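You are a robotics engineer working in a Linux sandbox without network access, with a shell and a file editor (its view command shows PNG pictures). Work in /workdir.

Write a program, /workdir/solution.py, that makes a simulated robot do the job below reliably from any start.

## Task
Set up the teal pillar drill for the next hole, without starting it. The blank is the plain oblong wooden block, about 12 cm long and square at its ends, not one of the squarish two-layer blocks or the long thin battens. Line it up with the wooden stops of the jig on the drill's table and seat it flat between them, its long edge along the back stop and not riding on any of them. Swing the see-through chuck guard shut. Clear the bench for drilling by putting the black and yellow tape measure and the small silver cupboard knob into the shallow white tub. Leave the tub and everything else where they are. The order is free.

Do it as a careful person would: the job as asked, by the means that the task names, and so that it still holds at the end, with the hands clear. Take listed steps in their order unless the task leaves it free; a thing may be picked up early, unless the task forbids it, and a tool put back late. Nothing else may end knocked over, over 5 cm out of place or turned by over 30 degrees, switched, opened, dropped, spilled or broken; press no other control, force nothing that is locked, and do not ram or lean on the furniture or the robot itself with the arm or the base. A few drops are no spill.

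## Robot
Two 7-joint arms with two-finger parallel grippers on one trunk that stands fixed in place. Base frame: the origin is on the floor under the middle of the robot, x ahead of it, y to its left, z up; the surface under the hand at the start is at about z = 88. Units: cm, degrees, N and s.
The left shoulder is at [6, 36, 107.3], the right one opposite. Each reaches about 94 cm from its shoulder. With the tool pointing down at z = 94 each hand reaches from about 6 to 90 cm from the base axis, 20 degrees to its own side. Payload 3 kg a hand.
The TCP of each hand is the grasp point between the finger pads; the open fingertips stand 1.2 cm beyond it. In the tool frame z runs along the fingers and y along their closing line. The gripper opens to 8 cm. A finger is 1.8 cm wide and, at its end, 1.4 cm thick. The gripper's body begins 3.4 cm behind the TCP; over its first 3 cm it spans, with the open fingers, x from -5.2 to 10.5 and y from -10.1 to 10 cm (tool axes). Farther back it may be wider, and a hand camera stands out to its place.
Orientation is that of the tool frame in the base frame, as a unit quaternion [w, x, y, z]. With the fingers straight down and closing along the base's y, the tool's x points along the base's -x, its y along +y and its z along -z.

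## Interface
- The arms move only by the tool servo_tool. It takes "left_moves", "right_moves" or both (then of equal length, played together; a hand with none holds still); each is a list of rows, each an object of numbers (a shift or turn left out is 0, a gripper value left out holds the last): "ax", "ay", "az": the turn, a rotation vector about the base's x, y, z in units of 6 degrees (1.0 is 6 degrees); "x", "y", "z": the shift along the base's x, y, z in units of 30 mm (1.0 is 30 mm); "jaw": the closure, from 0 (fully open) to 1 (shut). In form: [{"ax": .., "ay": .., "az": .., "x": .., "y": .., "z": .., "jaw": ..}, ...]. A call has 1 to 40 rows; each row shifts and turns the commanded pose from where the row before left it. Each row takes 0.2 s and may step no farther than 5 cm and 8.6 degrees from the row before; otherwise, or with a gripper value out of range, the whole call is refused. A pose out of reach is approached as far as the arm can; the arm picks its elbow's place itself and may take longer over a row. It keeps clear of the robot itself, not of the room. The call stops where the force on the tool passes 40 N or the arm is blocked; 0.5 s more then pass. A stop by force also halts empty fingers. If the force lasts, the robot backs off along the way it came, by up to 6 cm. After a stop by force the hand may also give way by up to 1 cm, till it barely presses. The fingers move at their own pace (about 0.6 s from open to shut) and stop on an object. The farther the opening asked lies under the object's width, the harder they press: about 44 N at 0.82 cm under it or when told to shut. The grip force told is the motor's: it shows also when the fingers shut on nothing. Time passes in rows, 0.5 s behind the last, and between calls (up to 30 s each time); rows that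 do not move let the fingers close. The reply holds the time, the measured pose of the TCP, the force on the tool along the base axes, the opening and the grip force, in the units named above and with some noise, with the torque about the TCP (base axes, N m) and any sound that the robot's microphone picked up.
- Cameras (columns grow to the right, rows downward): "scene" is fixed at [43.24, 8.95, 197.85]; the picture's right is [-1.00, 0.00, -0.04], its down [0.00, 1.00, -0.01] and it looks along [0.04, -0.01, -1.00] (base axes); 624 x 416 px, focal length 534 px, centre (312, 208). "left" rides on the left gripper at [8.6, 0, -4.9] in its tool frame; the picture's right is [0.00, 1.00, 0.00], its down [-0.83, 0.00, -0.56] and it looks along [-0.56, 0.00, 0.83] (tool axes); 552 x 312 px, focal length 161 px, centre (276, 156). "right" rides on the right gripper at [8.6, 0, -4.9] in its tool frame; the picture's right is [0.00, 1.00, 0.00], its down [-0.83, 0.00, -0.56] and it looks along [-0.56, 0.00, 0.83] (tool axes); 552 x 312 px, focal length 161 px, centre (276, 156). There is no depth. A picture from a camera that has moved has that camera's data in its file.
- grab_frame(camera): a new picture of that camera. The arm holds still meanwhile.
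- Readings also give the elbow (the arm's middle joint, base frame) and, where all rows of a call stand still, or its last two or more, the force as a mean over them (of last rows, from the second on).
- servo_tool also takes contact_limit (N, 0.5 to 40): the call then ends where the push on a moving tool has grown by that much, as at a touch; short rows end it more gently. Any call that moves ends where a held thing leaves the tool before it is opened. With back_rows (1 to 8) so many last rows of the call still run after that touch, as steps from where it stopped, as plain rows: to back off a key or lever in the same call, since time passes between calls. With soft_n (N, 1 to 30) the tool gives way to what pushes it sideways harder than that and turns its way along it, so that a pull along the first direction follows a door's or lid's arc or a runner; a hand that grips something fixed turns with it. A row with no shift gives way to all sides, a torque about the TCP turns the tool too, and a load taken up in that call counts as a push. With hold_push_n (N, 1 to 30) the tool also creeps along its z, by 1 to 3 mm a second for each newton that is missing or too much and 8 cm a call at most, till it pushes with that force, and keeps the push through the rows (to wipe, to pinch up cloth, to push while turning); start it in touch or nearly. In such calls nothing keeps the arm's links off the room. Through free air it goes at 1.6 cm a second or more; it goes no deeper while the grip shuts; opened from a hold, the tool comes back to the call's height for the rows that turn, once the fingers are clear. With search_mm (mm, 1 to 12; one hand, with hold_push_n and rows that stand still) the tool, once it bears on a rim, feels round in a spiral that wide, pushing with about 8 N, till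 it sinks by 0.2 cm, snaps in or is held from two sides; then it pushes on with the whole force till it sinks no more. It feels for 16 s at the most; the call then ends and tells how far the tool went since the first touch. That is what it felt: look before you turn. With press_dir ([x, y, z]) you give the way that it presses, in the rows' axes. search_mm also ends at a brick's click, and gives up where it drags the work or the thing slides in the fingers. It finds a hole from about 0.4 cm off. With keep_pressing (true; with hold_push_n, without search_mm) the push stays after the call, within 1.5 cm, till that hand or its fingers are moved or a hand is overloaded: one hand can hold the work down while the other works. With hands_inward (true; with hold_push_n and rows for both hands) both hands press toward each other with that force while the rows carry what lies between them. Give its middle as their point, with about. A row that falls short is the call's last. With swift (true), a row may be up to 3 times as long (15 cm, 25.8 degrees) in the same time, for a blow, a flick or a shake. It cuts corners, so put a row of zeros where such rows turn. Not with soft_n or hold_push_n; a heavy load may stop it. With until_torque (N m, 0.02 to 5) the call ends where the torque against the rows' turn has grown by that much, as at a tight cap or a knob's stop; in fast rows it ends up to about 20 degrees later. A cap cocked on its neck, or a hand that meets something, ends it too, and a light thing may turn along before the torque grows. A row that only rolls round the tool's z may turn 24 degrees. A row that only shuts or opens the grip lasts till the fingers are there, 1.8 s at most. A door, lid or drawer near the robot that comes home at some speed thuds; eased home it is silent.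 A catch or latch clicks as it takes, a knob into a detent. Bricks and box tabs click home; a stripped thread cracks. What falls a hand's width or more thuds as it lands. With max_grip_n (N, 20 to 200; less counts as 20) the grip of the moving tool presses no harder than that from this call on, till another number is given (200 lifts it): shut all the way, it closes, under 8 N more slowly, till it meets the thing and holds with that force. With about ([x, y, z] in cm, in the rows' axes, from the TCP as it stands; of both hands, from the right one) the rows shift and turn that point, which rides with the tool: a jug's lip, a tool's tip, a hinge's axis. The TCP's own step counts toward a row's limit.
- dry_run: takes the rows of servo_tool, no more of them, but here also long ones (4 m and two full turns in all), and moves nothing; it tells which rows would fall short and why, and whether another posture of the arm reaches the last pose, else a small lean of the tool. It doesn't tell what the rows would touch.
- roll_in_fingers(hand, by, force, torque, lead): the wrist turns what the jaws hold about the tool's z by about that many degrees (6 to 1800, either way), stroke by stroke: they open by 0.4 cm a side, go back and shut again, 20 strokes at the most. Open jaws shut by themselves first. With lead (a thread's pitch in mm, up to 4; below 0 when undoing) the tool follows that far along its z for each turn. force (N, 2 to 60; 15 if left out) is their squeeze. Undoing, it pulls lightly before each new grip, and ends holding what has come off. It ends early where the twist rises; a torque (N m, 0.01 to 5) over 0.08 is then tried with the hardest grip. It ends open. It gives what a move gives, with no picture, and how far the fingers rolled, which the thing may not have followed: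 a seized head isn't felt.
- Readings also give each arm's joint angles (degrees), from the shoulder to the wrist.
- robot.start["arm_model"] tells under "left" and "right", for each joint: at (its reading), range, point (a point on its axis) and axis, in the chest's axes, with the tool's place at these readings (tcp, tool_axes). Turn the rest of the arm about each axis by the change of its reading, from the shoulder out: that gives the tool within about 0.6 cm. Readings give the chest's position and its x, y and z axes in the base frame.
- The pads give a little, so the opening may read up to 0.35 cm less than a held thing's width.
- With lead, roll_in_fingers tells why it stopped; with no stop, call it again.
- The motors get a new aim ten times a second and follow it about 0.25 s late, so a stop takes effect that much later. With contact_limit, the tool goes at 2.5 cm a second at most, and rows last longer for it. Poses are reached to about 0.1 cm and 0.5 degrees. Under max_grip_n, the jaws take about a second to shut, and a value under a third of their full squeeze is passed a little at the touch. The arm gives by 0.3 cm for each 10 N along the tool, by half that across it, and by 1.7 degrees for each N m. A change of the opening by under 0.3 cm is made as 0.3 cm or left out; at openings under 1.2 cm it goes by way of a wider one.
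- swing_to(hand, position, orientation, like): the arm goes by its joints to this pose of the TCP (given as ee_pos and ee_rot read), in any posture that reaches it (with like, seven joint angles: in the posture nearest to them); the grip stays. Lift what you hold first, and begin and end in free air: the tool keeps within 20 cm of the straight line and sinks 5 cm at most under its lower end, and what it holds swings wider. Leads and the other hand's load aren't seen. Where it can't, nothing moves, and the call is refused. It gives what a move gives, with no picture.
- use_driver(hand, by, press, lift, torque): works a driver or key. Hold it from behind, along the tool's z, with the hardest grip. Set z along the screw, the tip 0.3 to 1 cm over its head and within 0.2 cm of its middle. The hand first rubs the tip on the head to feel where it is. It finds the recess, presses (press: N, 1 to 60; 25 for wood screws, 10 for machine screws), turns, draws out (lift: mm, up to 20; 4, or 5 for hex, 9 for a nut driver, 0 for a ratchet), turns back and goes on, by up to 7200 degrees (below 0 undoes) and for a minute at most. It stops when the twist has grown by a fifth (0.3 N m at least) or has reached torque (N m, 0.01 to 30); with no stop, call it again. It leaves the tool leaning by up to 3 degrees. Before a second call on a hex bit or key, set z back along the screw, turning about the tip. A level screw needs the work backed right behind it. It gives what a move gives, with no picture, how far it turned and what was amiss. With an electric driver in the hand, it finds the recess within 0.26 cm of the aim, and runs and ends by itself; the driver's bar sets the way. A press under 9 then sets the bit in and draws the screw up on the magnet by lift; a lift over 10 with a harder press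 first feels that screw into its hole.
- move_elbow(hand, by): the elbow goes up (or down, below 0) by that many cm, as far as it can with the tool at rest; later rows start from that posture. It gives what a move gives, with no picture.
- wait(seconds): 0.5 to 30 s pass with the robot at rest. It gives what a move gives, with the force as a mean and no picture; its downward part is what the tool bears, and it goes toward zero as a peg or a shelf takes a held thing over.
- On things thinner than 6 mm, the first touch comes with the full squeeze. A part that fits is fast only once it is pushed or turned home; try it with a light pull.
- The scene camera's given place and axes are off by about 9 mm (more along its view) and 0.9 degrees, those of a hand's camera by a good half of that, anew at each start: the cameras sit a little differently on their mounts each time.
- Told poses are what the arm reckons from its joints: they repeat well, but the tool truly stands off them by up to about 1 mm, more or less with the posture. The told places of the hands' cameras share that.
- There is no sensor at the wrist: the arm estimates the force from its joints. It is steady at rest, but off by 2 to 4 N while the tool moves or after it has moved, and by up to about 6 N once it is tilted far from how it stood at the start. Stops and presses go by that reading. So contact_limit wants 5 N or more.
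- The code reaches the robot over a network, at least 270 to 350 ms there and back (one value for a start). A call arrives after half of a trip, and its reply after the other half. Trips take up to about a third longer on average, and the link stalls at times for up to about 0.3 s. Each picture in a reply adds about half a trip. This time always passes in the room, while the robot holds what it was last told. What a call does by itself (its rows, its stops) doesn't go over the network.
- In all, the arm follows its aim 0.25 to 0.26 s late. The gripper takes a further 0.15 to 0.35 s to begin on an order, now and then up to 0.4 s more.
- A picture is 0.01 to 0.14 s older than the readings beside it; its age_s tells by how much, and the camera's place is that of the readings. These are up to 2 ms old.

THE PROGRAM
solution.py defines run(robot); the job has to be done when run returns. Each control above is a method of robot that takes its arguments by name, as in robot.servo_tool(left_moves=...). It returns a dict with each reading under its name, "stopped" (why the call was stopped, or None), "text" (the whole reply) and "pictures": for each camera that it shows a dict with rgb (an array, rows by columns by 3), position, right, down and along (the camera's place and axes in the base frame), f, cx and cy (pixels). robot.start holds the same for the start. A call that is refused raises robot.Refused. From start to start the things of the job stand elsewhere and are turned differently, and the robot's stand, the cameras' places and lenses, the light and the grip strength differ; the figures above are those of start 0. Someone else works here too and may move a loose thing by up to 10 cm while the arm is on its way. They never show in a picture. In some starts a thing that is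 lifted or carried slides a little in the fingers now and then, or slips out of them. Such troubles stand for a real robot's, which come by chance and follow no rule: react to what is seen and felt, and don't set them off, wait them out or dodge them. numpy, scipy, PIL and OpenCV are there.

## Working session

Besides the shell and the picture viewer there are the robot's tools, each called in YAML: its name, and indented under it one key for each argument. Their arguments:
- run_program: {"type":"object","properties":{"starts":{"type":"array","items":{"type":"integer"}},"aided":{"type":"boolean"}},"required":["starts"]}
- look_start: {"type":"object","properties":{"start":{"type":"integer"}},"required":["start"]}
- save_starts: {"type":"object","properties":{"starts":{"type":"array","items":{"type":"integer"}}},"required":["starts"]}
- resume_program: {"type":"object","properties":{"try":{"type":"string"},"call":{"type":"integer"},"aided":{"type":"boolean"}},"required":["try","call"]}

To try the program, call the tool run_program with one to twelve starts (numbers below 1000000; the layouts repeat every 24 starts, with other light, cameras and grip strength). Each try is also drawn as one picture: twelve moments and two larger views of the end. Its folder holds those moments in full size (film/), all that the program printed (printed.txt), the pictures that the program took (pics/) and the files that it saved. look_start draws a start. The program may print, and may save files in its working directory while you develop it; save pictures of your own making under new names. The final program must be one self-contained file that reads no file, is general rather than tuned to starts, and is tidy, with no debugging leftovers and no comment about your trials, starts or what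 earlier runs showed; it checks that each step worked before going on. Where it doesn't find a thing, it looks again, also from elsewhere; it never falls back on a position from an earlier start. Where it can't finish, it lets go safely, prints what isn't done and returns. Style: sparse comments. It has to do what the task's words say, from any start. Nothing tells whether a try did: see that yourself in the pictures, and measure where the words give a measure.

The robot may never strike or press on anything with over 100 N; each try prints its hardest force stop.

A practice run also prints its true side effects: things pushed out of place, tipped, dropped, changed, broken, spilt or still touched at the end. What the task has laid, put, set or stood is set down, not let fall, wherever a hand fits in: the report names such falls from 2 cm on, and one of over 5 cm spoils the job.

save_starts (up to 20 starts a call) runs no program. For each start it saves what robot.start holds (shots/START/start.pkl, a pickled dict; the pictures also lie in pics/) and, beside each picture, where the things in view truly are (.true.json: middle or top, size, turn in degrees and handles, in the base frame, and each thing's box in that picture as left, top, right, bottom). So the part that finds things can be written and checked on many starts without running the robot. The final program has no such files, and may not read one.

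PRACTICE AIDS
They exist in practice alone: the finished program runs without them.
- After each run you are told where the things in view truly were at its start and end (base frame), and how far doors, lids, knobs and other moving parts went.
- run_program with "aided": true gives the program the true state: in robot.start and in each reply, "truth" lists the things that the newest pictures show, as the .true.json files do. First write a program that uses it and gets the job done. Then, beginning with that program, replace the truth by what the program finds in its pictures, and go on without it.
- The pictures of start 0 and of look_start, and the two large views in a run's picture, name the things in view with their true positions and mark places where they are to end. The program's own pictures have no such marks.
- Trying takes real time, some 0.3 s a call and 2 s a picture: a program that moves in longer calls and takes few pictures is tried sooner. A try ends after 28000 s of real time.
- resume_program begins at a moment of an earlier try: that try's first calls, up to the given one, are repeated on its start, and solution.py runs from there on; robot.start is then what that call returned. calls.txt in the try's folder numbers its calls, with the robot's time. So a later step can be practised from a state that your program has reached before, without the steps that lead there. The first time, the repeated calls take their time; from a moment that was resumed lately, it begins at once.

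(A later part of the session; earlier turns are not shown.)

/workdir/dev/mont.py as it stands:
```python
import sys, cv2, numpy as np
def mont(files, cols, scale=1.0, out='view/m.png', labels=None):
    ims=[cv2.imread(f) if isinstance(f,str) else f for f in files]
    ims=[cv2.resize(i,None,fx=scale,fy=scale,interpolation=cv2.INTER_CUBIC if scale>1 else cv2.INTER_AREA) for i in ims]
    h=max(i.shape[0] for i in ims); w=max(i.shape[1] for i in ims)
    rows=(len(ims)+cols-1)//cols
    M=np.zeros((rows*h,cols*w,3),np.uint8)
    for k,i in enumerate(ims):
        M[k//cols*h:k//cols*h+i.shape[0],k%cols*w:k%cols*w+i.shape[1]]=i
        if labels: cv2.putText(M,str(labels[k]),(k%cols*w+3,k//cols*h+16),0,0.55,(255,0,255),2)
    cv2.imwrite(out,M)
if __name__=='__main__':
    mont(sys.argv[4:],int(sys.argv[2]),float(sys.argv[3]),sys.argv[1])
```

run_program:
  starts: [100,101,102,103,104,105,106,107,108,109,110,111]
  aided: false

```text
start 100: the program ran to its end; ended at 341 s after 125 calls; force stops 0; side effects: none; picture: runs/023_start100/film.png
truly, at the start (base frame, cm): fixing block middle [79.9, -7.9, 90.2], turned -114.0 degrees; drill jig top [81.0, 15.0, 102.0], turned -90.0 degrees; chuck guard middle [65.0, 21.6, 120.4], turned to 90.0 degrees (shut 0.0, open 100.0); tape measure middle [59.4, 13.4, 91.3], turned -113.0 degrees; shallow white tub middle [62.8, -24.0, 90.8], turned 88.0 degrees; cupboard knob middle [53.4, 23.0, 89.3], turned -96.0 degrees; drill start button middle [71.9, 17.2, 133.2], slid to -0.0 (shut 0.0, open 0.4); drill stop button middle [71.9, 12.8, 133.2], slid to -0.0 (shut 0.0, open 0.4); drill quill middle [81.0, 15.0, 128.3], slid to -0.0 (shut 0.0, open 6.5); drill feed lever middle [81.2,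 4.7, 138.2], turned to -0.0 degrees (shut 0.0, open 95.0); drill chuck middle [81.0, 15.0, 120.4], turned to 0.0 degrees (shut 0.0, open 360.0); drill speed dial middle [87.0, 22.7, 133.5], turned to 0.0 degrees (shut 0.0, open 90.0)
truly, at the end (base frame, cm): fixing block middle [80.9, 14.8, 104.2], turned -90.0 degrees; drill jig top [81.0, 15.0, 102.0], turned -90.0 degrees; chuck guard middle [74.5, 13.7, 120.4], turned to 0.0 degrees (shut 0.0, open 100.0); tape measure middle [61.7, -22.7, 91.7], turned -120.0 degrees; shallow white tub middle [62.8, -24.0, 90.8], turned 88.0 degrees; cupboard knob middle [67.3, -24.9, 89.7], turned -95.0 degrees
truly, parts that move: chuck guard turns from 0 (shut) to 100 (open) degrees: 90 at the start, 0 to 90 on the way, 0 at the end; drill start button slides from 0 (shut) to 4 (open) mm: -0 at the start, -0 to -0 on the way, -0 at the end; drill stop button slides from 0 (shut) to 4 (open) mm: -0 at the start, -0 to -0 on the way, -0 at the end; drill quill slides from 0 (shut) to 65 (open) mm: -0 at the start, -0 to -0 on the way, -0 at the end; drill feed lever turns from 0 (shut) to 95 (open) degrees: -0 at the start, -0 to -0 on the way, -0 at the end; drill chuck turns from 0 (shut) to 360 (open) degrees: 0 at the start, 0 to 0 on the way, 0 at the end; drill speed dial turns from 0 (shut) to 90 (open) degrees: 0 at the start, 0 to 0 on the way, 0 at the end; sanding disc turns from 0 (shut) to 360 (open) degrees: -0 at the start, -0 to -0 on the way, -0 at the end
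The drill is set up.

start 101: the program ran to its end; ended at 364 s after 142 calls; force stops 0; side effects: none; picture: runs/023_start101/film.png
truly, at the start (base frame, cm): fixing block middle [79.8, -13.1, 90.2], turned -166.0 degrees; drill jig top [81.0, 15.0, 102.0], turned -90.0 degrees; chuck guard middle [65.0, 21.7, 120.4], turned to 90.0 degrees (shut 0.0, open 100.0); tape measure middle [58.3, 6.2, 91.3], turned 140.0 degrees; shallow white tub middle [61.4, -35.2, 90.8], turned -82.0 degrees; cupboard knob middle [51.2, 9.3, 89.3], turned 165.0 degrees; drill start button middle [71.9, 17.2, 133.2], slid to -0.0 (shut 0.0, open 0.4); drill stop button middle [71.9, 12.8, 133.2], slid to -0.0 (shut 0.0, open 0.4); drill quill middle [81.0, 15.0, 128.3], slid to -0.0 (shut 0.0, open 6.5); drill feed lever middle [81.2, 4.8, 138.2], turned to -0.0 degrees (shut 0.0, open 95.0)
truly, at the end (base frame, cm): fixing block middle [81.0, 14.9, 104.2], turned -91.0 degrees; drill jig top [81.0, 15.0, 102.0], turned -90.0 degrees; chuck guard middle [74.5, 13.8, 120.4], turned to 0.0 degrees (shut 0.0, open 100.0); tape measure middle [59.9, -34.8, 91.7], turned 120.0 degrees; shallow white tub middle [61.4, -35.2, 90.8], turned -82.0 degrees; cupboard knob middle [65.3, -35.0, 89.7], turned 159.0 degrees
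truly, parts that move: chuck guard turns from 0 (shut) to 100 (open) degrees: 90 at the start, 0 to 90 on the way, 0 at the end; drill start button slides from 0 (shut) to 4 (open) mm: -0 at the start, -0 to -0 on the way, -0 at the end; drill stop button slides from 0 (shut) to 4 (open) mm: -0 at the start, -0 to -0 on the way, -0 at the end; drill quill slides from 0 (shut) to 65 (open) mm: -0 at the start, -0 to -0 on the way, -0 at the end; drill feed lever turns from 0 (shut) to 95 (open) degrees: -0 at the start, -0 to -0 on the way, -0 at the end; sanding disc turns from 0 (shut) to 360 (open) degrees: -0 at the start, -0 to -0 on the way, -0 at the end; drill chuck turns from 0 (shut) to 360 (open) degrees: 0 at the start, 0 to 0 on the way, 0 at the end; air clamp valve turns from 0 (shut) to 90 (open) degrees: -0 at the start, -0 to -0 on the way, -0 at the end
The drill is set up.

start 102: the program ran to its end; ended at 386 s after 149 calls; force stops 0; side effects: none; picture: runs/023_start102/film.png
truly, at the start (base frame, cm): fixing block middle [81.2, -9.3, 90.2], turned -97.0 degrees; drill jig top [86.0, 15.0, 102.0], turned -90.0 degrees; chuck guard middle [70.0, 21.6, 120.4], turned to 90.0 degrees (shut 0.0, open 100.0); tape measure middle [66.0, 11.8, 91.3], turned -157.0 degrees; shallow white tub middle [71.0, -26.6, 90.8], turned 179.0 degrees; cupboard knob middle [58.0, 20.0, 89.3], turned -119.0 degrees; drill start button middle [76.9, 17.2, 133.2], slid to -0.0 (shut 0.0, open 0.4); drill stop button middle [76.9, 12.8, 133.2], slid to -0.0 (shut 0.0, open 0.4); drill quill middle [86.0, 15.0, 128.3], slid to -0.0 (shut 0.0, open 6.5)
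truly, at the end (base frame, cm): fixing block middle [86.1, 14.8, 104.2], turned -90.0 degrees; drill jig top [86.0, 15.0, 102.0], turned -90.0 degrees; chuck guard middle [79.5, 13.7, 120.4], turned to 0.0 degrees (shut 0.0, open 100.0); tape measure middle [72.7, -27.3, 91.7], turned -160.0 degrees; shallow white tub middle [71.0, -26.6, 90.8], turned 180.0 degrees; cupboard knob middle [67.7, -24.5, 89.7], turned -106.0 degrees
truly, parts that move: chuck guard turns from 0 (shut) to 100 (open) degrees: 90 at the start, 0 to 90 on the way, 0 at the end; drill start button slides from 0 (shut) to 4 (open) mm: -0 at the start, -0 to -0 on the way, -0 at the end; drill stop button slides from 0 (shut) to 4 (open) mm: -0 at the start, -0 to -0 on the way, -0 at the end; drill quill slides from 0 (shut) to 65 (open) mm: -0 at the start, -0 to -0 on the way, -0 at the end; drill feed lever turns from 0 (shut) to 95 (open) degrees: -0 at the start, -0 to -0 on the way, -0 at the end; drill chuck turns from 0 (shut) to 360 (open) degrees: 0 at the start, 0 to 0 on the way, 0 at the end; air clamp valve turns from 0 (shut) to 90 (open) degrees: -0 at the start, -0 to -0 on the way, -0 at the end; clamp ram slides from 0 (shut) to 70 (open) mm: -0 at the start, -0 to -0 on the way, -0 at the end
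The drill is set up.

start 103: the program ran to its end; ended at 478 s after 186 calls; force stops 0; side effects: none; picture: runs/023_start103/film.png
truly, at the start (base frame, cm): fixing block middle [67.3, -9.0, 90.2], turned -153.0 degrees; drill jig top [76.0, 15.0, 102.0], turned -90.0 degrees; chuck guard middle [60.0, 21.7, 120.4], turned to 90.0 degrees (shut 0.0, open 100.0); tape measure middle [57.4, 10.0, 91.3], turned -20.0 degrees; shallow white tub middle [60.0, -26.5, 90.8], turned 58.0 degrees; cupboard knob middle [52.8, 18.6, 89.3], turned 150.0 degrees; drill start button middle [66.9, 17.2, 133.2], slid to -0.0 (shut 0.0, open 0.4); drill stop button middle [66.9, 12.8, 133.2], slid to -0.0 (shut 0.0, open 0.4); drill quill middle [76.0, 15.0, 128.3], slid to -0.0 (shut 0.0, open 6.5); drill speed dial middle [82.0, 22.7, 133.5], turned to 0.0 degrees (shut 0.0, open 90.0); drill chuck middle [76.0, 15.0, 120.4], turned to 0.0 degrees (shut 0.0, open 360.0)
truly, at the end (base frame, cm): fixing block middle [76.2, 15.1, 104.2], turned -90.0 degrees; drill jig top [76.0, 15.0, 102.0], turned -90.0 degrees; chuck guard middle [69.5, 13.8, 120.4], turned to 0.0 degrees (shut 0.0, open 100.0); tape measure middle [59.0, -25.6, 91.7], turned 0.0 degrees; shallow white tub middle [60.0, -26.5, 90.8], turned 58.0 degrees; cupboard knob middle [62.9, -29.2, 89.7], turned 151.0 degrees
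truly, parts that move: chuck guard turns from 0 (shut) to 100 (open) degrees: 90 at the start, 0 to 90 on the way, 0 at the end; drill start button slides from 0 (shut) to 4 (open) mm: -0 at the start, -0 to -0 on the way, -0 at the end; drill stop button slides from 0 (shut) to 4 (open) mm: -0 at the start, -0 to -0 on the way, -0 at the end; drill quill slides from 0 (shut) to 65 (open) mm: -0 at the start, -0 to -0 on the way, -0 at the end; drill speed dial turns from 0 (shut) to 90 (open) degrees: 0 at the start, 0 to 0 on the way, 0 at the end; drill chuck turns from 0 (shut) to 360 (open) degrees: 0 at the start, 0 to 0 on the way, 0 at the end; sanding disc turns from 0 (shut) to 360 (open) degrees: -0 at the start, -0 to -0 on the way, -0 at the end; clamp ram slides from 0 (shut) to 70 (open) mm: -0 at the start, -0 to -0 on the way, -0 at the end
Setback: the blank slipped out of the fingers
The drill is set up.

start 104: the program ran to its end; ended at 388 s after 146 calls; force stops 0; side effects: none; picture: runs/023_start104/film.png
truly, at the start (base frame, cm): fixing block middle [77.1, -7.9, 90.2], turned 121.0 degrees; drill jig top [76.0, 15.0, 102.0], turned -90.0 degrees; chuck guard middle [60.0, 21.7, 120.4], turned to 90.0 degrees (shut 0.0, open 100.0); tape measure middle [51.5, 15.6, 91.3], turned -91.0 degrees; shallow white tub middle [53.9, -18.6, 90.8], turned 179.0 degrees; cupboard knob middle [46.5, 22.2, 89.3], turned 108.0 degrees; drill start button middle [66.9, 17.2, 133.2], slid to -0.0 (shut 0.0, open 0.4); drill stop button middle [66.9, 12.8, 133.2], slid to -0.0 (shut 0.0, open 0.4); drill feed lever middle [76.2, 4.8, 138.2], turned to -0.0 degrees (shut 0.0, open 95.0); drill quill middle [76.0, 15.0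, 128.3], slid to -0.0 (shut 0.0, open 6.5); drill chuck middle [76.0, 15.0, 120.4], turned to 0.0 degrees (shut 0.0, open 360.0)
truly, at the end (base frame, cm): fixing block middle [76.2, 15.0, 104.2], turned 90.0 degrees; drill jig top [76.0, 15.0, 102.0], turned -90.0 degrees; chuck guard middle [69.5, 13.8, 120.4], turned to 0.0 degrees (shut 0.0, open 100.0); tape measure middle [52.7, -19.3, 91.7], turned -100.0 degrees; shallow white tub middle [53.9, -18.6, 90.8], turned 179.0 degrees; cupboard knob middle [57.4, -18.6, 89.7], turned 110.0 degrees
truly, parts that move: chuck guard turns from 0 (shut) to 100 (open) degrees: 90 at the start, 0 to 90 on the way, 0 at the end; drill start button slides from 0 (shut) to 4 (open) mm: -0 at the start, -0 to -0 on the way, -0 at the end; drill stop button slides from 0 (shut) to 4 (open) mm: -0 at the start, -0 to -0 on the way, -0 at the end; drill feed lever turns from 0 (shut) to 95 (open) degrees: -0 at the start, -0 to -0 on the way, -0 at the end; drill quill slides from 0 (shut) to 65 (open) mm: -0 at the start, -0 to -0 on the way, -0 at the end; drill chuck turns from 0 (shut) to 360 (open) degrees: 0 at the start, 0 to 0 on the way, 0 at the end; sanding disc turns from 0 (shut) to 360 (open) degrees: -0 at the start, -0 to -0 on the way, -0 at the end; clamp ram slides from 0 (shut) to 70 (open) mm: -0 at the start, -0 to -0 on the way, -0 at the end
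The drill is set up.

start 105: the program ran to its end; ended at 345 s after 135 calls; force stops 0; side effects: none; picture: runs/023_start105/film.png
truly, at the start (base frame, cm): fixing block middle [50.1, -68.1, 90.2], turned -98.0 degrees; drill jig top [71.4, -57.3, 102.0], turned -135.0 degrees; chuck guard middle [64.8, -41.2, 120.4], turned to 90.0 degrees (shut 0.0, open 100.0); tape measure middle [47.0, -50.2, 91.3], turned -52.0 degrees; shallow white tub middle [36.9, -80.0, 90.8], turned -34.0 degrees; cupboard knob middle [50.2, -38.6, 89.3], turned 101.0 degrees; drill stop button middle [63.4, -52.4, 133.2], slid to -0.0 (shut 0.0, open 0.4); drill start button middle [66.6, -49.3, 133.2], slid to -0.0 (shut 0.0, open 0.4); drill feed lever middle [64.3, -64.6, 138.2], turned to -0.0 degrees (shut 0.0, open 95.0)
truly, at the end (base frame, cm): fixing block middle [71.6, -57.4, 104.2], turned -135.0 degrees; drill jig top [71.4, -57.3, 102.0], turned -135.0 degrees; chuck guard middle [66.0, -53.6, 120.4], turned to 0.0 degrees (shut 0.0, open 100.0); tape measure middle [35.3, -80.2, 91.7], turned -40.0 degrees; shallow white tub middle [36.9, -80.0, 90.8], turned -34.0 degrees; cupboard knob middle [40.3, -79.0, 89.7], turned 101.0 degrees
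truly, parts that move: chuck guard turns from 0 (shut) to 100 (open) degrees: 90 at the start, 0 to 90 on the way, 0 at the end; drill stop button slides from 0 (shut) to 4 (open) mm: -0 at the start, -0 to -0 on the way, -0 at the end; drill start button slides from 0 (shut) to 4 (open) mm: -0 at the start, -0 to -0 on the way, -0 at the end; drill feed lever turns from 0 (shut) to 95 (open) degrees: -0 at the start, -0 to -0 on the way, -0 at the end; drill quill slides from 0 (shut) to 65 (open) mm: -0 at the start, -0 to -0 on the way, -0 at the end; drill chuck turns from 0 (shut) to 360 (open) degrees: 0 at the start, 0 to 0 on the way, 0 at the end; clamp ram slides from 0 (shut) to 70 (open) mm: -0 at the start, -0 to -0 on the way, -0 at the end; air clamp valve turns from 0 (shut) to 90 (open) degrees: -0 at the start, -0 to -0 on the way, -0 at the end
The drill is set up.

start 106: the program ran to its end; ended at 384 s after 147 calls; force stops 0; side effects: none; picture: runs/023_start106/film.png
truly, at the start (base frame, cm): fixing block middle [67.3, -4.0, 90.2], turned 23.0 degrees; drill jig top [76.0, 15.0, 102.0], turned -90.0 degrees; chuck guard middle [60.0, 21.7, 120.4], turned to 90.0 degrees (shut 0.0, open 100.0); tape measure middle [53.1, 1.1, 91.3], turned -44.0 degrees; shallow white tub middle [77.1, -22.5, 90.8], turned 70.0 degrees; cupboard knob middle [51.2, 11.8, 89.3], turned 130.0 degrees; drill start button middle [66.9, 17.2, 133.2], slid to -0.0 (shut 0.0, open 0.4); drill stop button middle [66.9, 12.8, 133.2], slid to -0.0 (shut 0.0, open 0.4); drill quill middle [76.0, 15.0, 128.3], slid to -0.0 (shut 0.0, open 6.5); drill chuck middle [76.0, 15.0, 120.4], turned to 0.0 degrees (shut 0.0, open 360.0); drill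 feed lever middle [76.2, 4.8, 138.2], turned to -0.0 degrees (shut 0.0, open 95.0)
truly, at the end (base frame, cm): fixing block middle [76.2, 15.0, 104.2], turned 90.0 degrees; drill jig top [76.0, 15.0, 102.0], turned -90.0 degrees; chuck guard middle [69.5, 13.8, 120.4], turned to 0.0 degrees (shut 0.0, open 100.0); tape measure middle [79.0, -23.8, 91.7], turned -80.0 degrees; shallow white tub middle [77.1, -22.5, 90.8], turned 70.0 degrees; cupboard knob middle [74.7, -20.4, 89.7], turned 130.0 degrees
truly, parts that move: chuck guard turns from 0 (shut) to 100 (open) degrees: 90 at the start, 0 to 90 on the way, 0 at the end; drill start button slides from 0 (shut) to 4 (open) mm: -0 at the start, -0 to -0 on the way, -0 at the end; drill stop button slides from 0 (shut) to 4 (open) mm: -0 at the start, -0 to -0 on the way, -0 at the end; drill quill slides from 0 (shut) to 65 (open) mm: -0 at the start, -0 to -0 on the way, -0 at the end; drill chuck turns from 0 (shut) to 360 (open) degrees: 0 at the start, 0 to 0 on the way, 0 at the end; drill feed lever turns from 0 (shut) to 95 (open) degrees: -0 at the start, -0 to -0 on the way, -0 at the end; sanding disc turns from 0 (shut) to 360 (open) degrees: -0 at the start, -0 to -0 on the way, -0 at the end; clamp ram slides from 0 (shut) to 70 (open) mm: -0 at the start, -0 to -0 on the way, -0 at the end
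The drill is set up.

start 107: the program ran to its end; ended at 352 s after 139 calls; force stops 0; side effects: none; picture: runs/023_start107/film.png
truly, at the start (base frame, cm): fixing block middle [78.3, -30.1, 90.2], turned 1.0 degrees; drill jig top [92.6, -14.9, 102.0], turned -135.0 degrees; chuck guard middle [86.0, 1.2, 120.4], turned to 90.0 degrees (shut 0.0, open 100.0); tape measure middle [70.3, -9.9, 91.3], turned -140.0 degrees; shallow white tub middle [68.7, -43.3, 90.8], turned 33.0 degrees; cupboard knob middle [64.4, -0.2, 89.3], turned 13.0 degrees
truly, at the end (base frame, cm): fixing block middle [92.8, -15.0, 104.2], turned 45.0 degrees; drill jig top [92.6, -14.9, 102.0], turned -135.0 degrees; chuck guard middle [87.2, -11.1, 120.4], turned to 0.0 degrees (shut 0.0, open 100.0); tape measure middle [67.1, -43.2, 91.7], turned -140.0 degrees; shallow white tub middle [68.6, -43.3, 90.8], turned 33.0 degrees; cupboard knob middle [72.3, -43.9, 89.7], turned 33.0 degrees; drill feed lever middle [85.5, -22.2, 138.2], turned to -0.0 degrees (shut 0.0, open 95.0)
truly, parts that move: chuck guard turns from 0 (shut) to 100 (open) degrees: 90 at the start, 0 to 90 on the way, 0 at the end; drill feed lever turns from 0 (shut) to 95 (open) degrees: -0 at the start, -0 to -0 on the way, -0 at the end; drill stop button slides from 0 (shut) to 4 (open) mm: -0 at the start, -0 to -0 on the way, -0 at the end; drill quill slides from 0 (shut) to 65 (open) mm: -0 at the start, -0 to -0 on the way, -0 at the end; drill chuck turns from 0 (shut) to 360 (open) degrees: 0 at the start, 0 to 0 on the way, 0 at the end; drill start button slides from 0 (shut) to 4 (open) mm: -0 at the start, -0 to -0 on the way, -0 at the end; air clamp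 valve turns from 0 (shut) to 90 (open) degrees: -0 at the start, -0 to -0 on the way, -0 at the end; first block hole bottom slides from 0 (shut) to 24 (open) mm: 0 at the start, 0 to 0 on the way, 0 at the end
The drill is set up.

start 108: the program ran to its end; ended at 346 s after 129 calls; force stops 0; side effects: none; picture: runs/023_start108/film.png
truly, at the start (base frame, cm): fixing block middle [56.4, -12.8, 90.2], turned -99.0 degrees; drill jig top [86.0, 15.0, 102.0], turned -90.0 degrees; chuck guard middle [70.0, 21.7, 120.4], turned to 90.0 degrees (shut 0.0, open 100.0); tape measure middle [62.9, 9.7, 91.3], turned -158.0 degrees; shallow white tub middle [70.1, -19.7, 90.8], turned 74.0 degrees; cupboard knob middle [56.9, 18.2, 89.3], turned 14.0 degrees; drill start button middle [76.9, 17.2, 133.2], slid to -0.0 (shut 0.0, open 0.4); drill stop button middle [76.9, 12.8, 133.2], slid to -0.0 (shut 0.0, open 0.4); drill quill middle [86.0, 15.0, 128.3], slid to -0.0 (shut 0.0, open 6.5); drill chuck middle [86.0, 15.0, 120.4], turned to 0.0 degrees (shut 0.0, open 360.0); drill feed lever middle [86.2, 4.8, 138.2], turned to -0.0 degrees (shut 0.0, open 95.0)
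truly, at the end (base frame, cm): fixing block middle [86.1, 15.0, 104.2], turned -90.0 degrees; drill jig top [86.0, 15.0, 102.0], turned -90.0 degrees; chuck guard middle [79.5, 13.8, 120.4], turned to 0.0 degrees (shut 0.0, open 100.0); tape measure middle [72.1, -20.5, 91.7], turned -160.0 degrees; shallow white tub middle [70.1, -19.7, 90.8], turned 74.0 degrees; cupboard knob middle [67.0, -18.5, 89.7], turned 13.0 degrees
truly, parts that move: chuck guard turns from 0 (shut) to 100 (open) degrees: 90 at the start, 0 to 90 on the way, 0 at the end; drill start button slides from 0 (shut) to 4 (open) mm: -0 at the start, -0 to -0 on the way, -0 at the end; drill stop button slides from 0 (shut) to 4 (open) mm: -0 at the start, -0 to -0 on the way, -0 at the end; drill quill slides from 0 (shut) to 65 (open) mm: -0 at the start, -0 to -0 on the way, -0 at the end; drill chuck turns from 0 (shut) to 360 (open) degrees: 0 at the start, 0 to 0 on the way, 0 at the end; drill feed lever turns from 0 (shut) to 95 (open) degrees: -0 at the start, -0 to -0 on the way, -0 at the end; air clamp valve turns from 0 (shut) to 90 (open) degrees: -0 at the start, -0 to -0 on the way, -0 at the end; clamp ram slides from 0 (shut) to 70 (open) mm: -0 at the start, -0 to -0 on the way, -0 at the end
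The drill is set up.

start 109: the program ran to its end; ended at 431 s after 154 calls; force stops 0; side effects: none; picture: runs/023_start109/film.png
truly, at the start (base frame, cm): fixing block middle [69.1, -13.2, 90.2], turned 90.0 degrees; drill jig top [81.0, 15.0, 102.0], turned -90.0 degrees; chuck guard middle [65.0, 21.7, 120.4], turned to 90.0 degrees (shut 0.0, open 100.0); tape measure middle [57.3, -2.3, 91.3], turned -173.0 degrees; shallow white tub middle [60.4, -38.7, 90.8], turned -25.0 degrees; cupboard knob middle [51.7, 3.1, 89.3], turned 79.0 degrees; drill start button middle [71.9, 17.2, 133.2], slid to -0.0 (shut 0.0, open 0.4); drill stop button middle [71.9, 12.8, 133.2], slid to -0.0 (shut 0.0, open 0.4); drill quill middle [81.0, 15.0, 128.3], slid to -0.0 (shut 0.0, open 6.5); drill feed lever middle [81.2, 4.8, 138.2], turned to -0.0 degrees (shut 0.0, open 95.0); drill chuck middle [81.0, 15.0, 120.4], turned to 0.0 degrees (shut 0.0, open 360.0)
truly, at the end (base frame, cm): fixing block middle [81.1, 14.9, 104.2], turned 90.0 degrees; drill jig top [81.0, 15.0, 102.0], turned -90.0 degrees; chuck guard middle [74.5, 13.8, 120.4], turned to 0.0 degrees (shut 0.0, open 100.0); tape measure middle [62.5, -39.2, 91.7], turned -141.0 degrees; shallow white tub middle [60.4, -38.7, 90.8], turned -25.0 degrees; cupboard knob middle [57.5, -37.8, 89.7], turned 82.0 degrees
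truly, parts that move: chuck guard turns from 0 (shut) to 100 (open) degrees: 90 at the start, 0 to 90 on the way, 0 at the end; drill start button slides from 0 (shut) to 4 (open) mm: -0 at the start, -0 to -0 on the way, -0 at the end; drill stop button slides from 0 (shut) to 4 (open) mm: -0 at the start, -0 to -0 on the way, -0 at the end; drill quill slides from 0 (shut) to 65 (open) mm: -0 at the start, -0 to -0 on the way, -0 at the end; drill feed lever turns from 0 (shut) to 95 (open) degrees: -0 at the start, -0 to -0 on the way, -0 at the end; drill chuck turns from 0 (shut) to 360 (open) degrees: 0 at the start, 0 to 0 on the way, 0 at the end; sanding disc turns from 0 (shut) to 360 (open) degrees: -0 at the start, -0 to -0 on the way, -0 at the end; first block hole bottom slides from 0 (shut) to 24 (open) mm: 0 at the start, 0 to 0 on the way, 0 at the end
Setback: the blank slipped out of the fingers
Setback: the blank is not where it was
Setback: the tape slipped out of the fingers
The drill is set up.

start 110: the program ran to its end; ended at 368 s after 148 calls; force stops 0; side effects: none; picture: runs/023_start110/film.png
truly, at the start (base frame, cm): fixing block middle [60.7, 52.8, 90.2], turned 122.0 degrees; drill jig top [50.2, 71.4, 102.0], turned -45.0 degrees; chuck guard middle [34.1, 64.8, 120.4], turned to 90.0 degrees (shut 0.0, open 100.0); tape measure middle [38.9, 49.3, 91.3], turned -164.0 degrees; shallow white tub middle [63.6, 31.3, 90.8], turned 56.0 degrees; cupboard knob middle [25.4, 55.5, 89.3], turned 140.0 degrees; drill stop button middle [45.3, 63.4, 133.2], slid to -0.0 (shut 0.0, open 0.4); drill start button middle [42.2, 66.6, 133.2], slid to -0.0 (shut 0.0, open 0.4); drill feed lever middle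 [57.6, 64.3, 138.2], turned to -0.0 degrees (shut 0.0, open 95.0); drill quill middle [50.2, 71.4, 128.3], slid to -0.0 (shut 0.0, open 6.5); drill chuck middle [50.2, 71.4, 120.4], turned to 0.0 degrees (shut 0.0, open 360.0)
truly, at the end (base frame, cm): chuck guard middle [46.5, 66.0, 120.4], turned to 0.0 degrees (shut 0.0, open 100.0); tape measure middle [64.2, 32.9, 91.7], turned 160.0 degrees; shallow white tub middle [63.6, 31.3, 90.8], turned 56.0 degrees; cupboard knob middle [61.7, 28.4, 89.7], turned 137.0 degrees; drill start button middle [42.2, 66.6, 133.2], slid to -0.0 (shut 0.0, open 0.4); drill stop button middle [45.3, 63.4, 133.2], slid to -0.0 (shut 0.0, open 0.4); drill feed lever middle [57.6, 64.3, 138.2], turned to -0.0 degrees (shut 0.0, open 95.0)
truly, parts that move: chuck guard turns from 0 (shut) to 100 (open) degrees: 90 at the start, 0 to 90 on the way, 0 at the end; drill stop button slides from 0 (shut) to 4 (open) mm: -0 at the start, -0 to -0 on the way, -0 at the end; drill start button slides from 0 (shut) to 4 (open) mm: -0 at the start, -0 to -0 on the way, -0 at the end; drill feed lever turns from 0 (shut) to 95 (open) degrees: -0 at the start, -0 to -0 on the way, -0 at the end; drill quill slides from 0 (shut) to 65 (open) mm: -0 at the start, -0 to -0 on the way, -0 at the end; drill chuck turns from 0 (shut) to 360 (open) degrees: 0 at the start, 0 to 0 on the way, 0 at the end; sanding disc turns from 0 (shut) to 360 (open) degrees: -0 at the start, -0 to -0 on the way, -0 at the end; clamp ram slides from 0 (shut) to 70 (open) mm: -0 at the start, -0 to -0 on the way, -0 at the end
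The drill is set up.

start 111: the program ran to its end; ended at 416 s after 157 calls; force stops 0; side effects: none; picture: runs/023_start111/film.png
truly, at the start (base frame, cm): fixing block middle [82.0, -5.0, 90.2], turned -26.0 degrees; drill jig top [81.0, 20.0, 102.0], turned -90.0 degrees; chuck guard middle [65.0, 26.6, 120.4], turned to 90.0 degrees (shut 0.0, open 100.0); tape measure middle [58.1, 6.4, 91.3], turned 72.0 degrees; shallow white tub middle [64.1, -29.5, 90.8], turned 106.0 degrees; cupboard knob middle [52.1, 14.2, 89.3], turned -58.0 degrees; drill start button middle [71.9, 22.2, 133.2], slid to -0.0 (shut 0.0, open 0.4); drill stop button middle [71.9, 17.8, 133.2], slid to -0.0 (shut 0.0, open 0.4); drill feed lever middle [81.2, 9.7, 138.2], turned to -0.0 degrees (shut 0.0, open 95.0); drill quill middle [81.0, 20.0, 128.3], slid to -0.0 (shut 0.0, open 6.5); drill chuck middle [81.0, 20.0, 120.4], turned to 0.0 degrees (shut 0.0, open 360.0)
truly, at the end (base frame, cm): fixing block middle [81.3, 20.0, 104.2], turned -90.0 degrees; drill jig top [81.0, 20.0, 102.0], turned -90.0 degrees; chuck guard middle [74.5, 18.7, 120.4], turned to 0.0 degrees (shut 0.0, open 100.0); tape measure middle [65.4, -30.5, 91.7], turned 60.0 degrees; shallow white tub middle [64.1, -29.5, 90.8], turned 106.0 degrees; cupboard knob middle [61.9, -27.2, 89.7], turned -63.0 degrees
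truly, parts that move: chuck guard turns from 0 (shut) to 100 (open) degrees: 90 at the start, 0 to 90 on the way, 0 at the end; drill start button slides from 0 (shut) to 4 (open) mm: -0 at the start, -0 to -0 on the way, -0 at the end; drill stop button slides from 0 (shut) to 4 (open) mm: -0 at the start, -0 to -0 on the way, -0 at the end; drill feed lever turns from 0 (shut) to 95 (open) degrees: -0 at the start, -0 to -0 on the way, -0 at the end; drill quill slides from 0 (shut) to 65 (open) mm: -0 at the start, -0 to -0 on the way, -0 at the end; drill chuck turns from 0 (shut) to 360 (open) degrees: 0 at the start, 0 to 0 on the way, 0 at the end; sanding disc turns from 0 (shut) to 360 (open) degrees: -0 at the start, -0 to -0 on the way, -0 at the end; clamp ram slides from 0 (shut) to 70 (open) mm: -0 at the start, -0 to -0 on the way, -0 at the end
The drill is set up.
```

View /workdir/runs/023_start110/film.png

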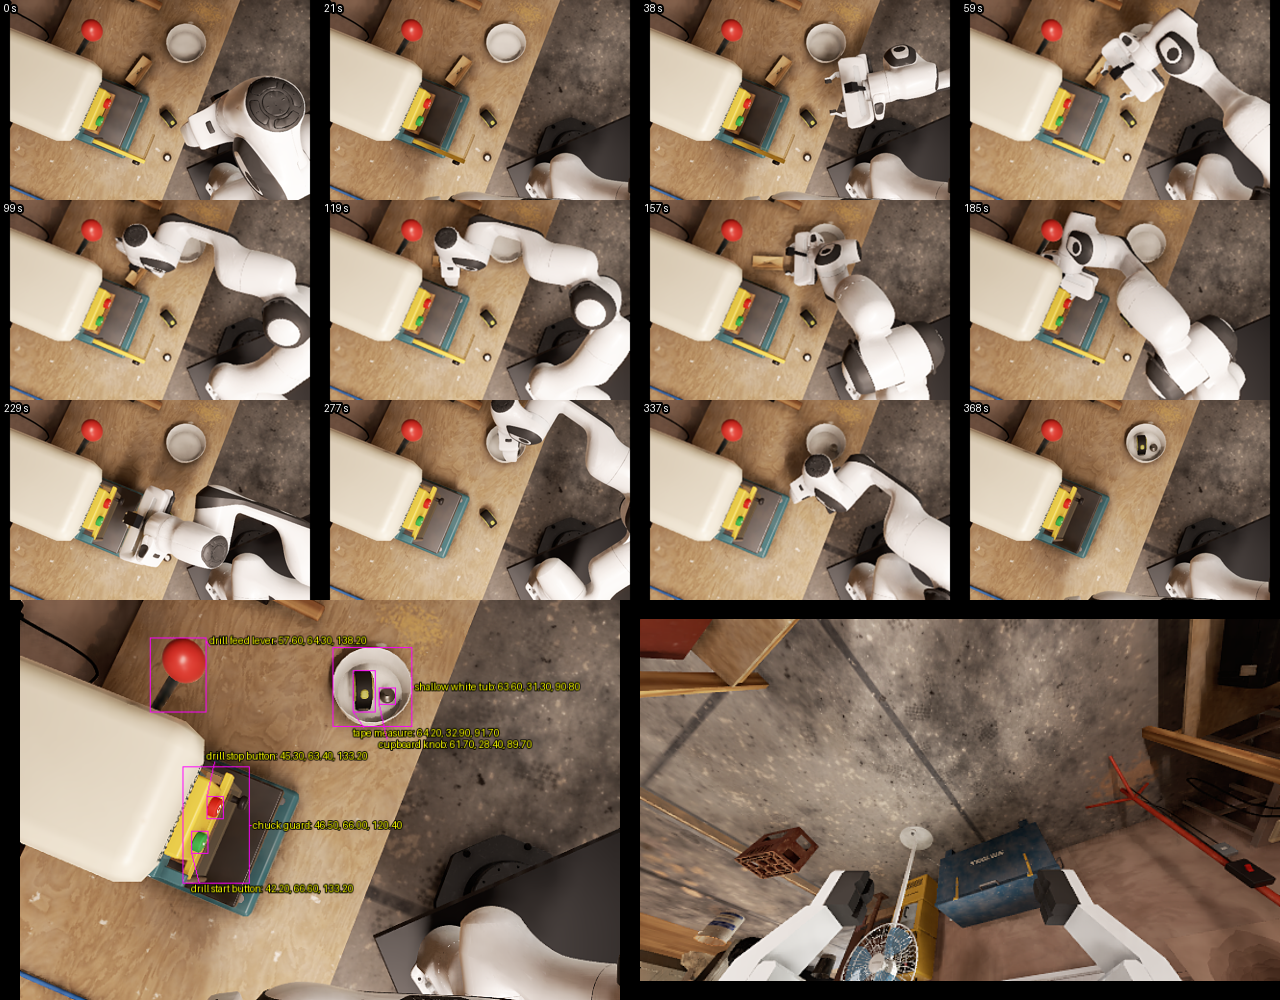

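```bash
cd /workdir && md5sum solution.py && ls runs/023_start110/pics | grep png | tr '\n' ' '; ls runs/023_start110/film | tr '\n' ' '; cat runs/023_start110/printed.txt
```

```text
df96d2b5271c9e962b493ea4415a7180  solution.py
000_left.png 000_right.png 000_scene.png 011_scene.png 018_right.png 019_scene.png 032_left.png 034_scene.png 038_left.png 039_scene.png 043_left.png 050_left.png 051_scene.png 057_left.png 065_left.png 066_scene.png 069_left.png 080_left.png 083_left.png 085_left.png 089_left.png 093_left.png 108_left.png 109_scene.png 120_left.png 121_scene.png 124_left.png 133_left.png 134_scene.png 139_left.png 149_left.png 150_scene.png 153_left.png 162_left.png 163_scene.png 168_left.png 175_scene.png 00_0s.png 01_21s.png 02_38s.png 03_59s.png 04_99s.png 05_119s.png 06_157s.png 07_185s.png 08_229s.png 09_277s.png 10_337s.png 11_368s.png The drill is set up.
```

```bash
cd /workdir && P=runs/023_start110/pics && python dev/mont.py view/m.png 2 1.4 $P/085_left.png $P/089_left.png $P/093_left.png $P/108_left.png
```

```text
(no output)
```

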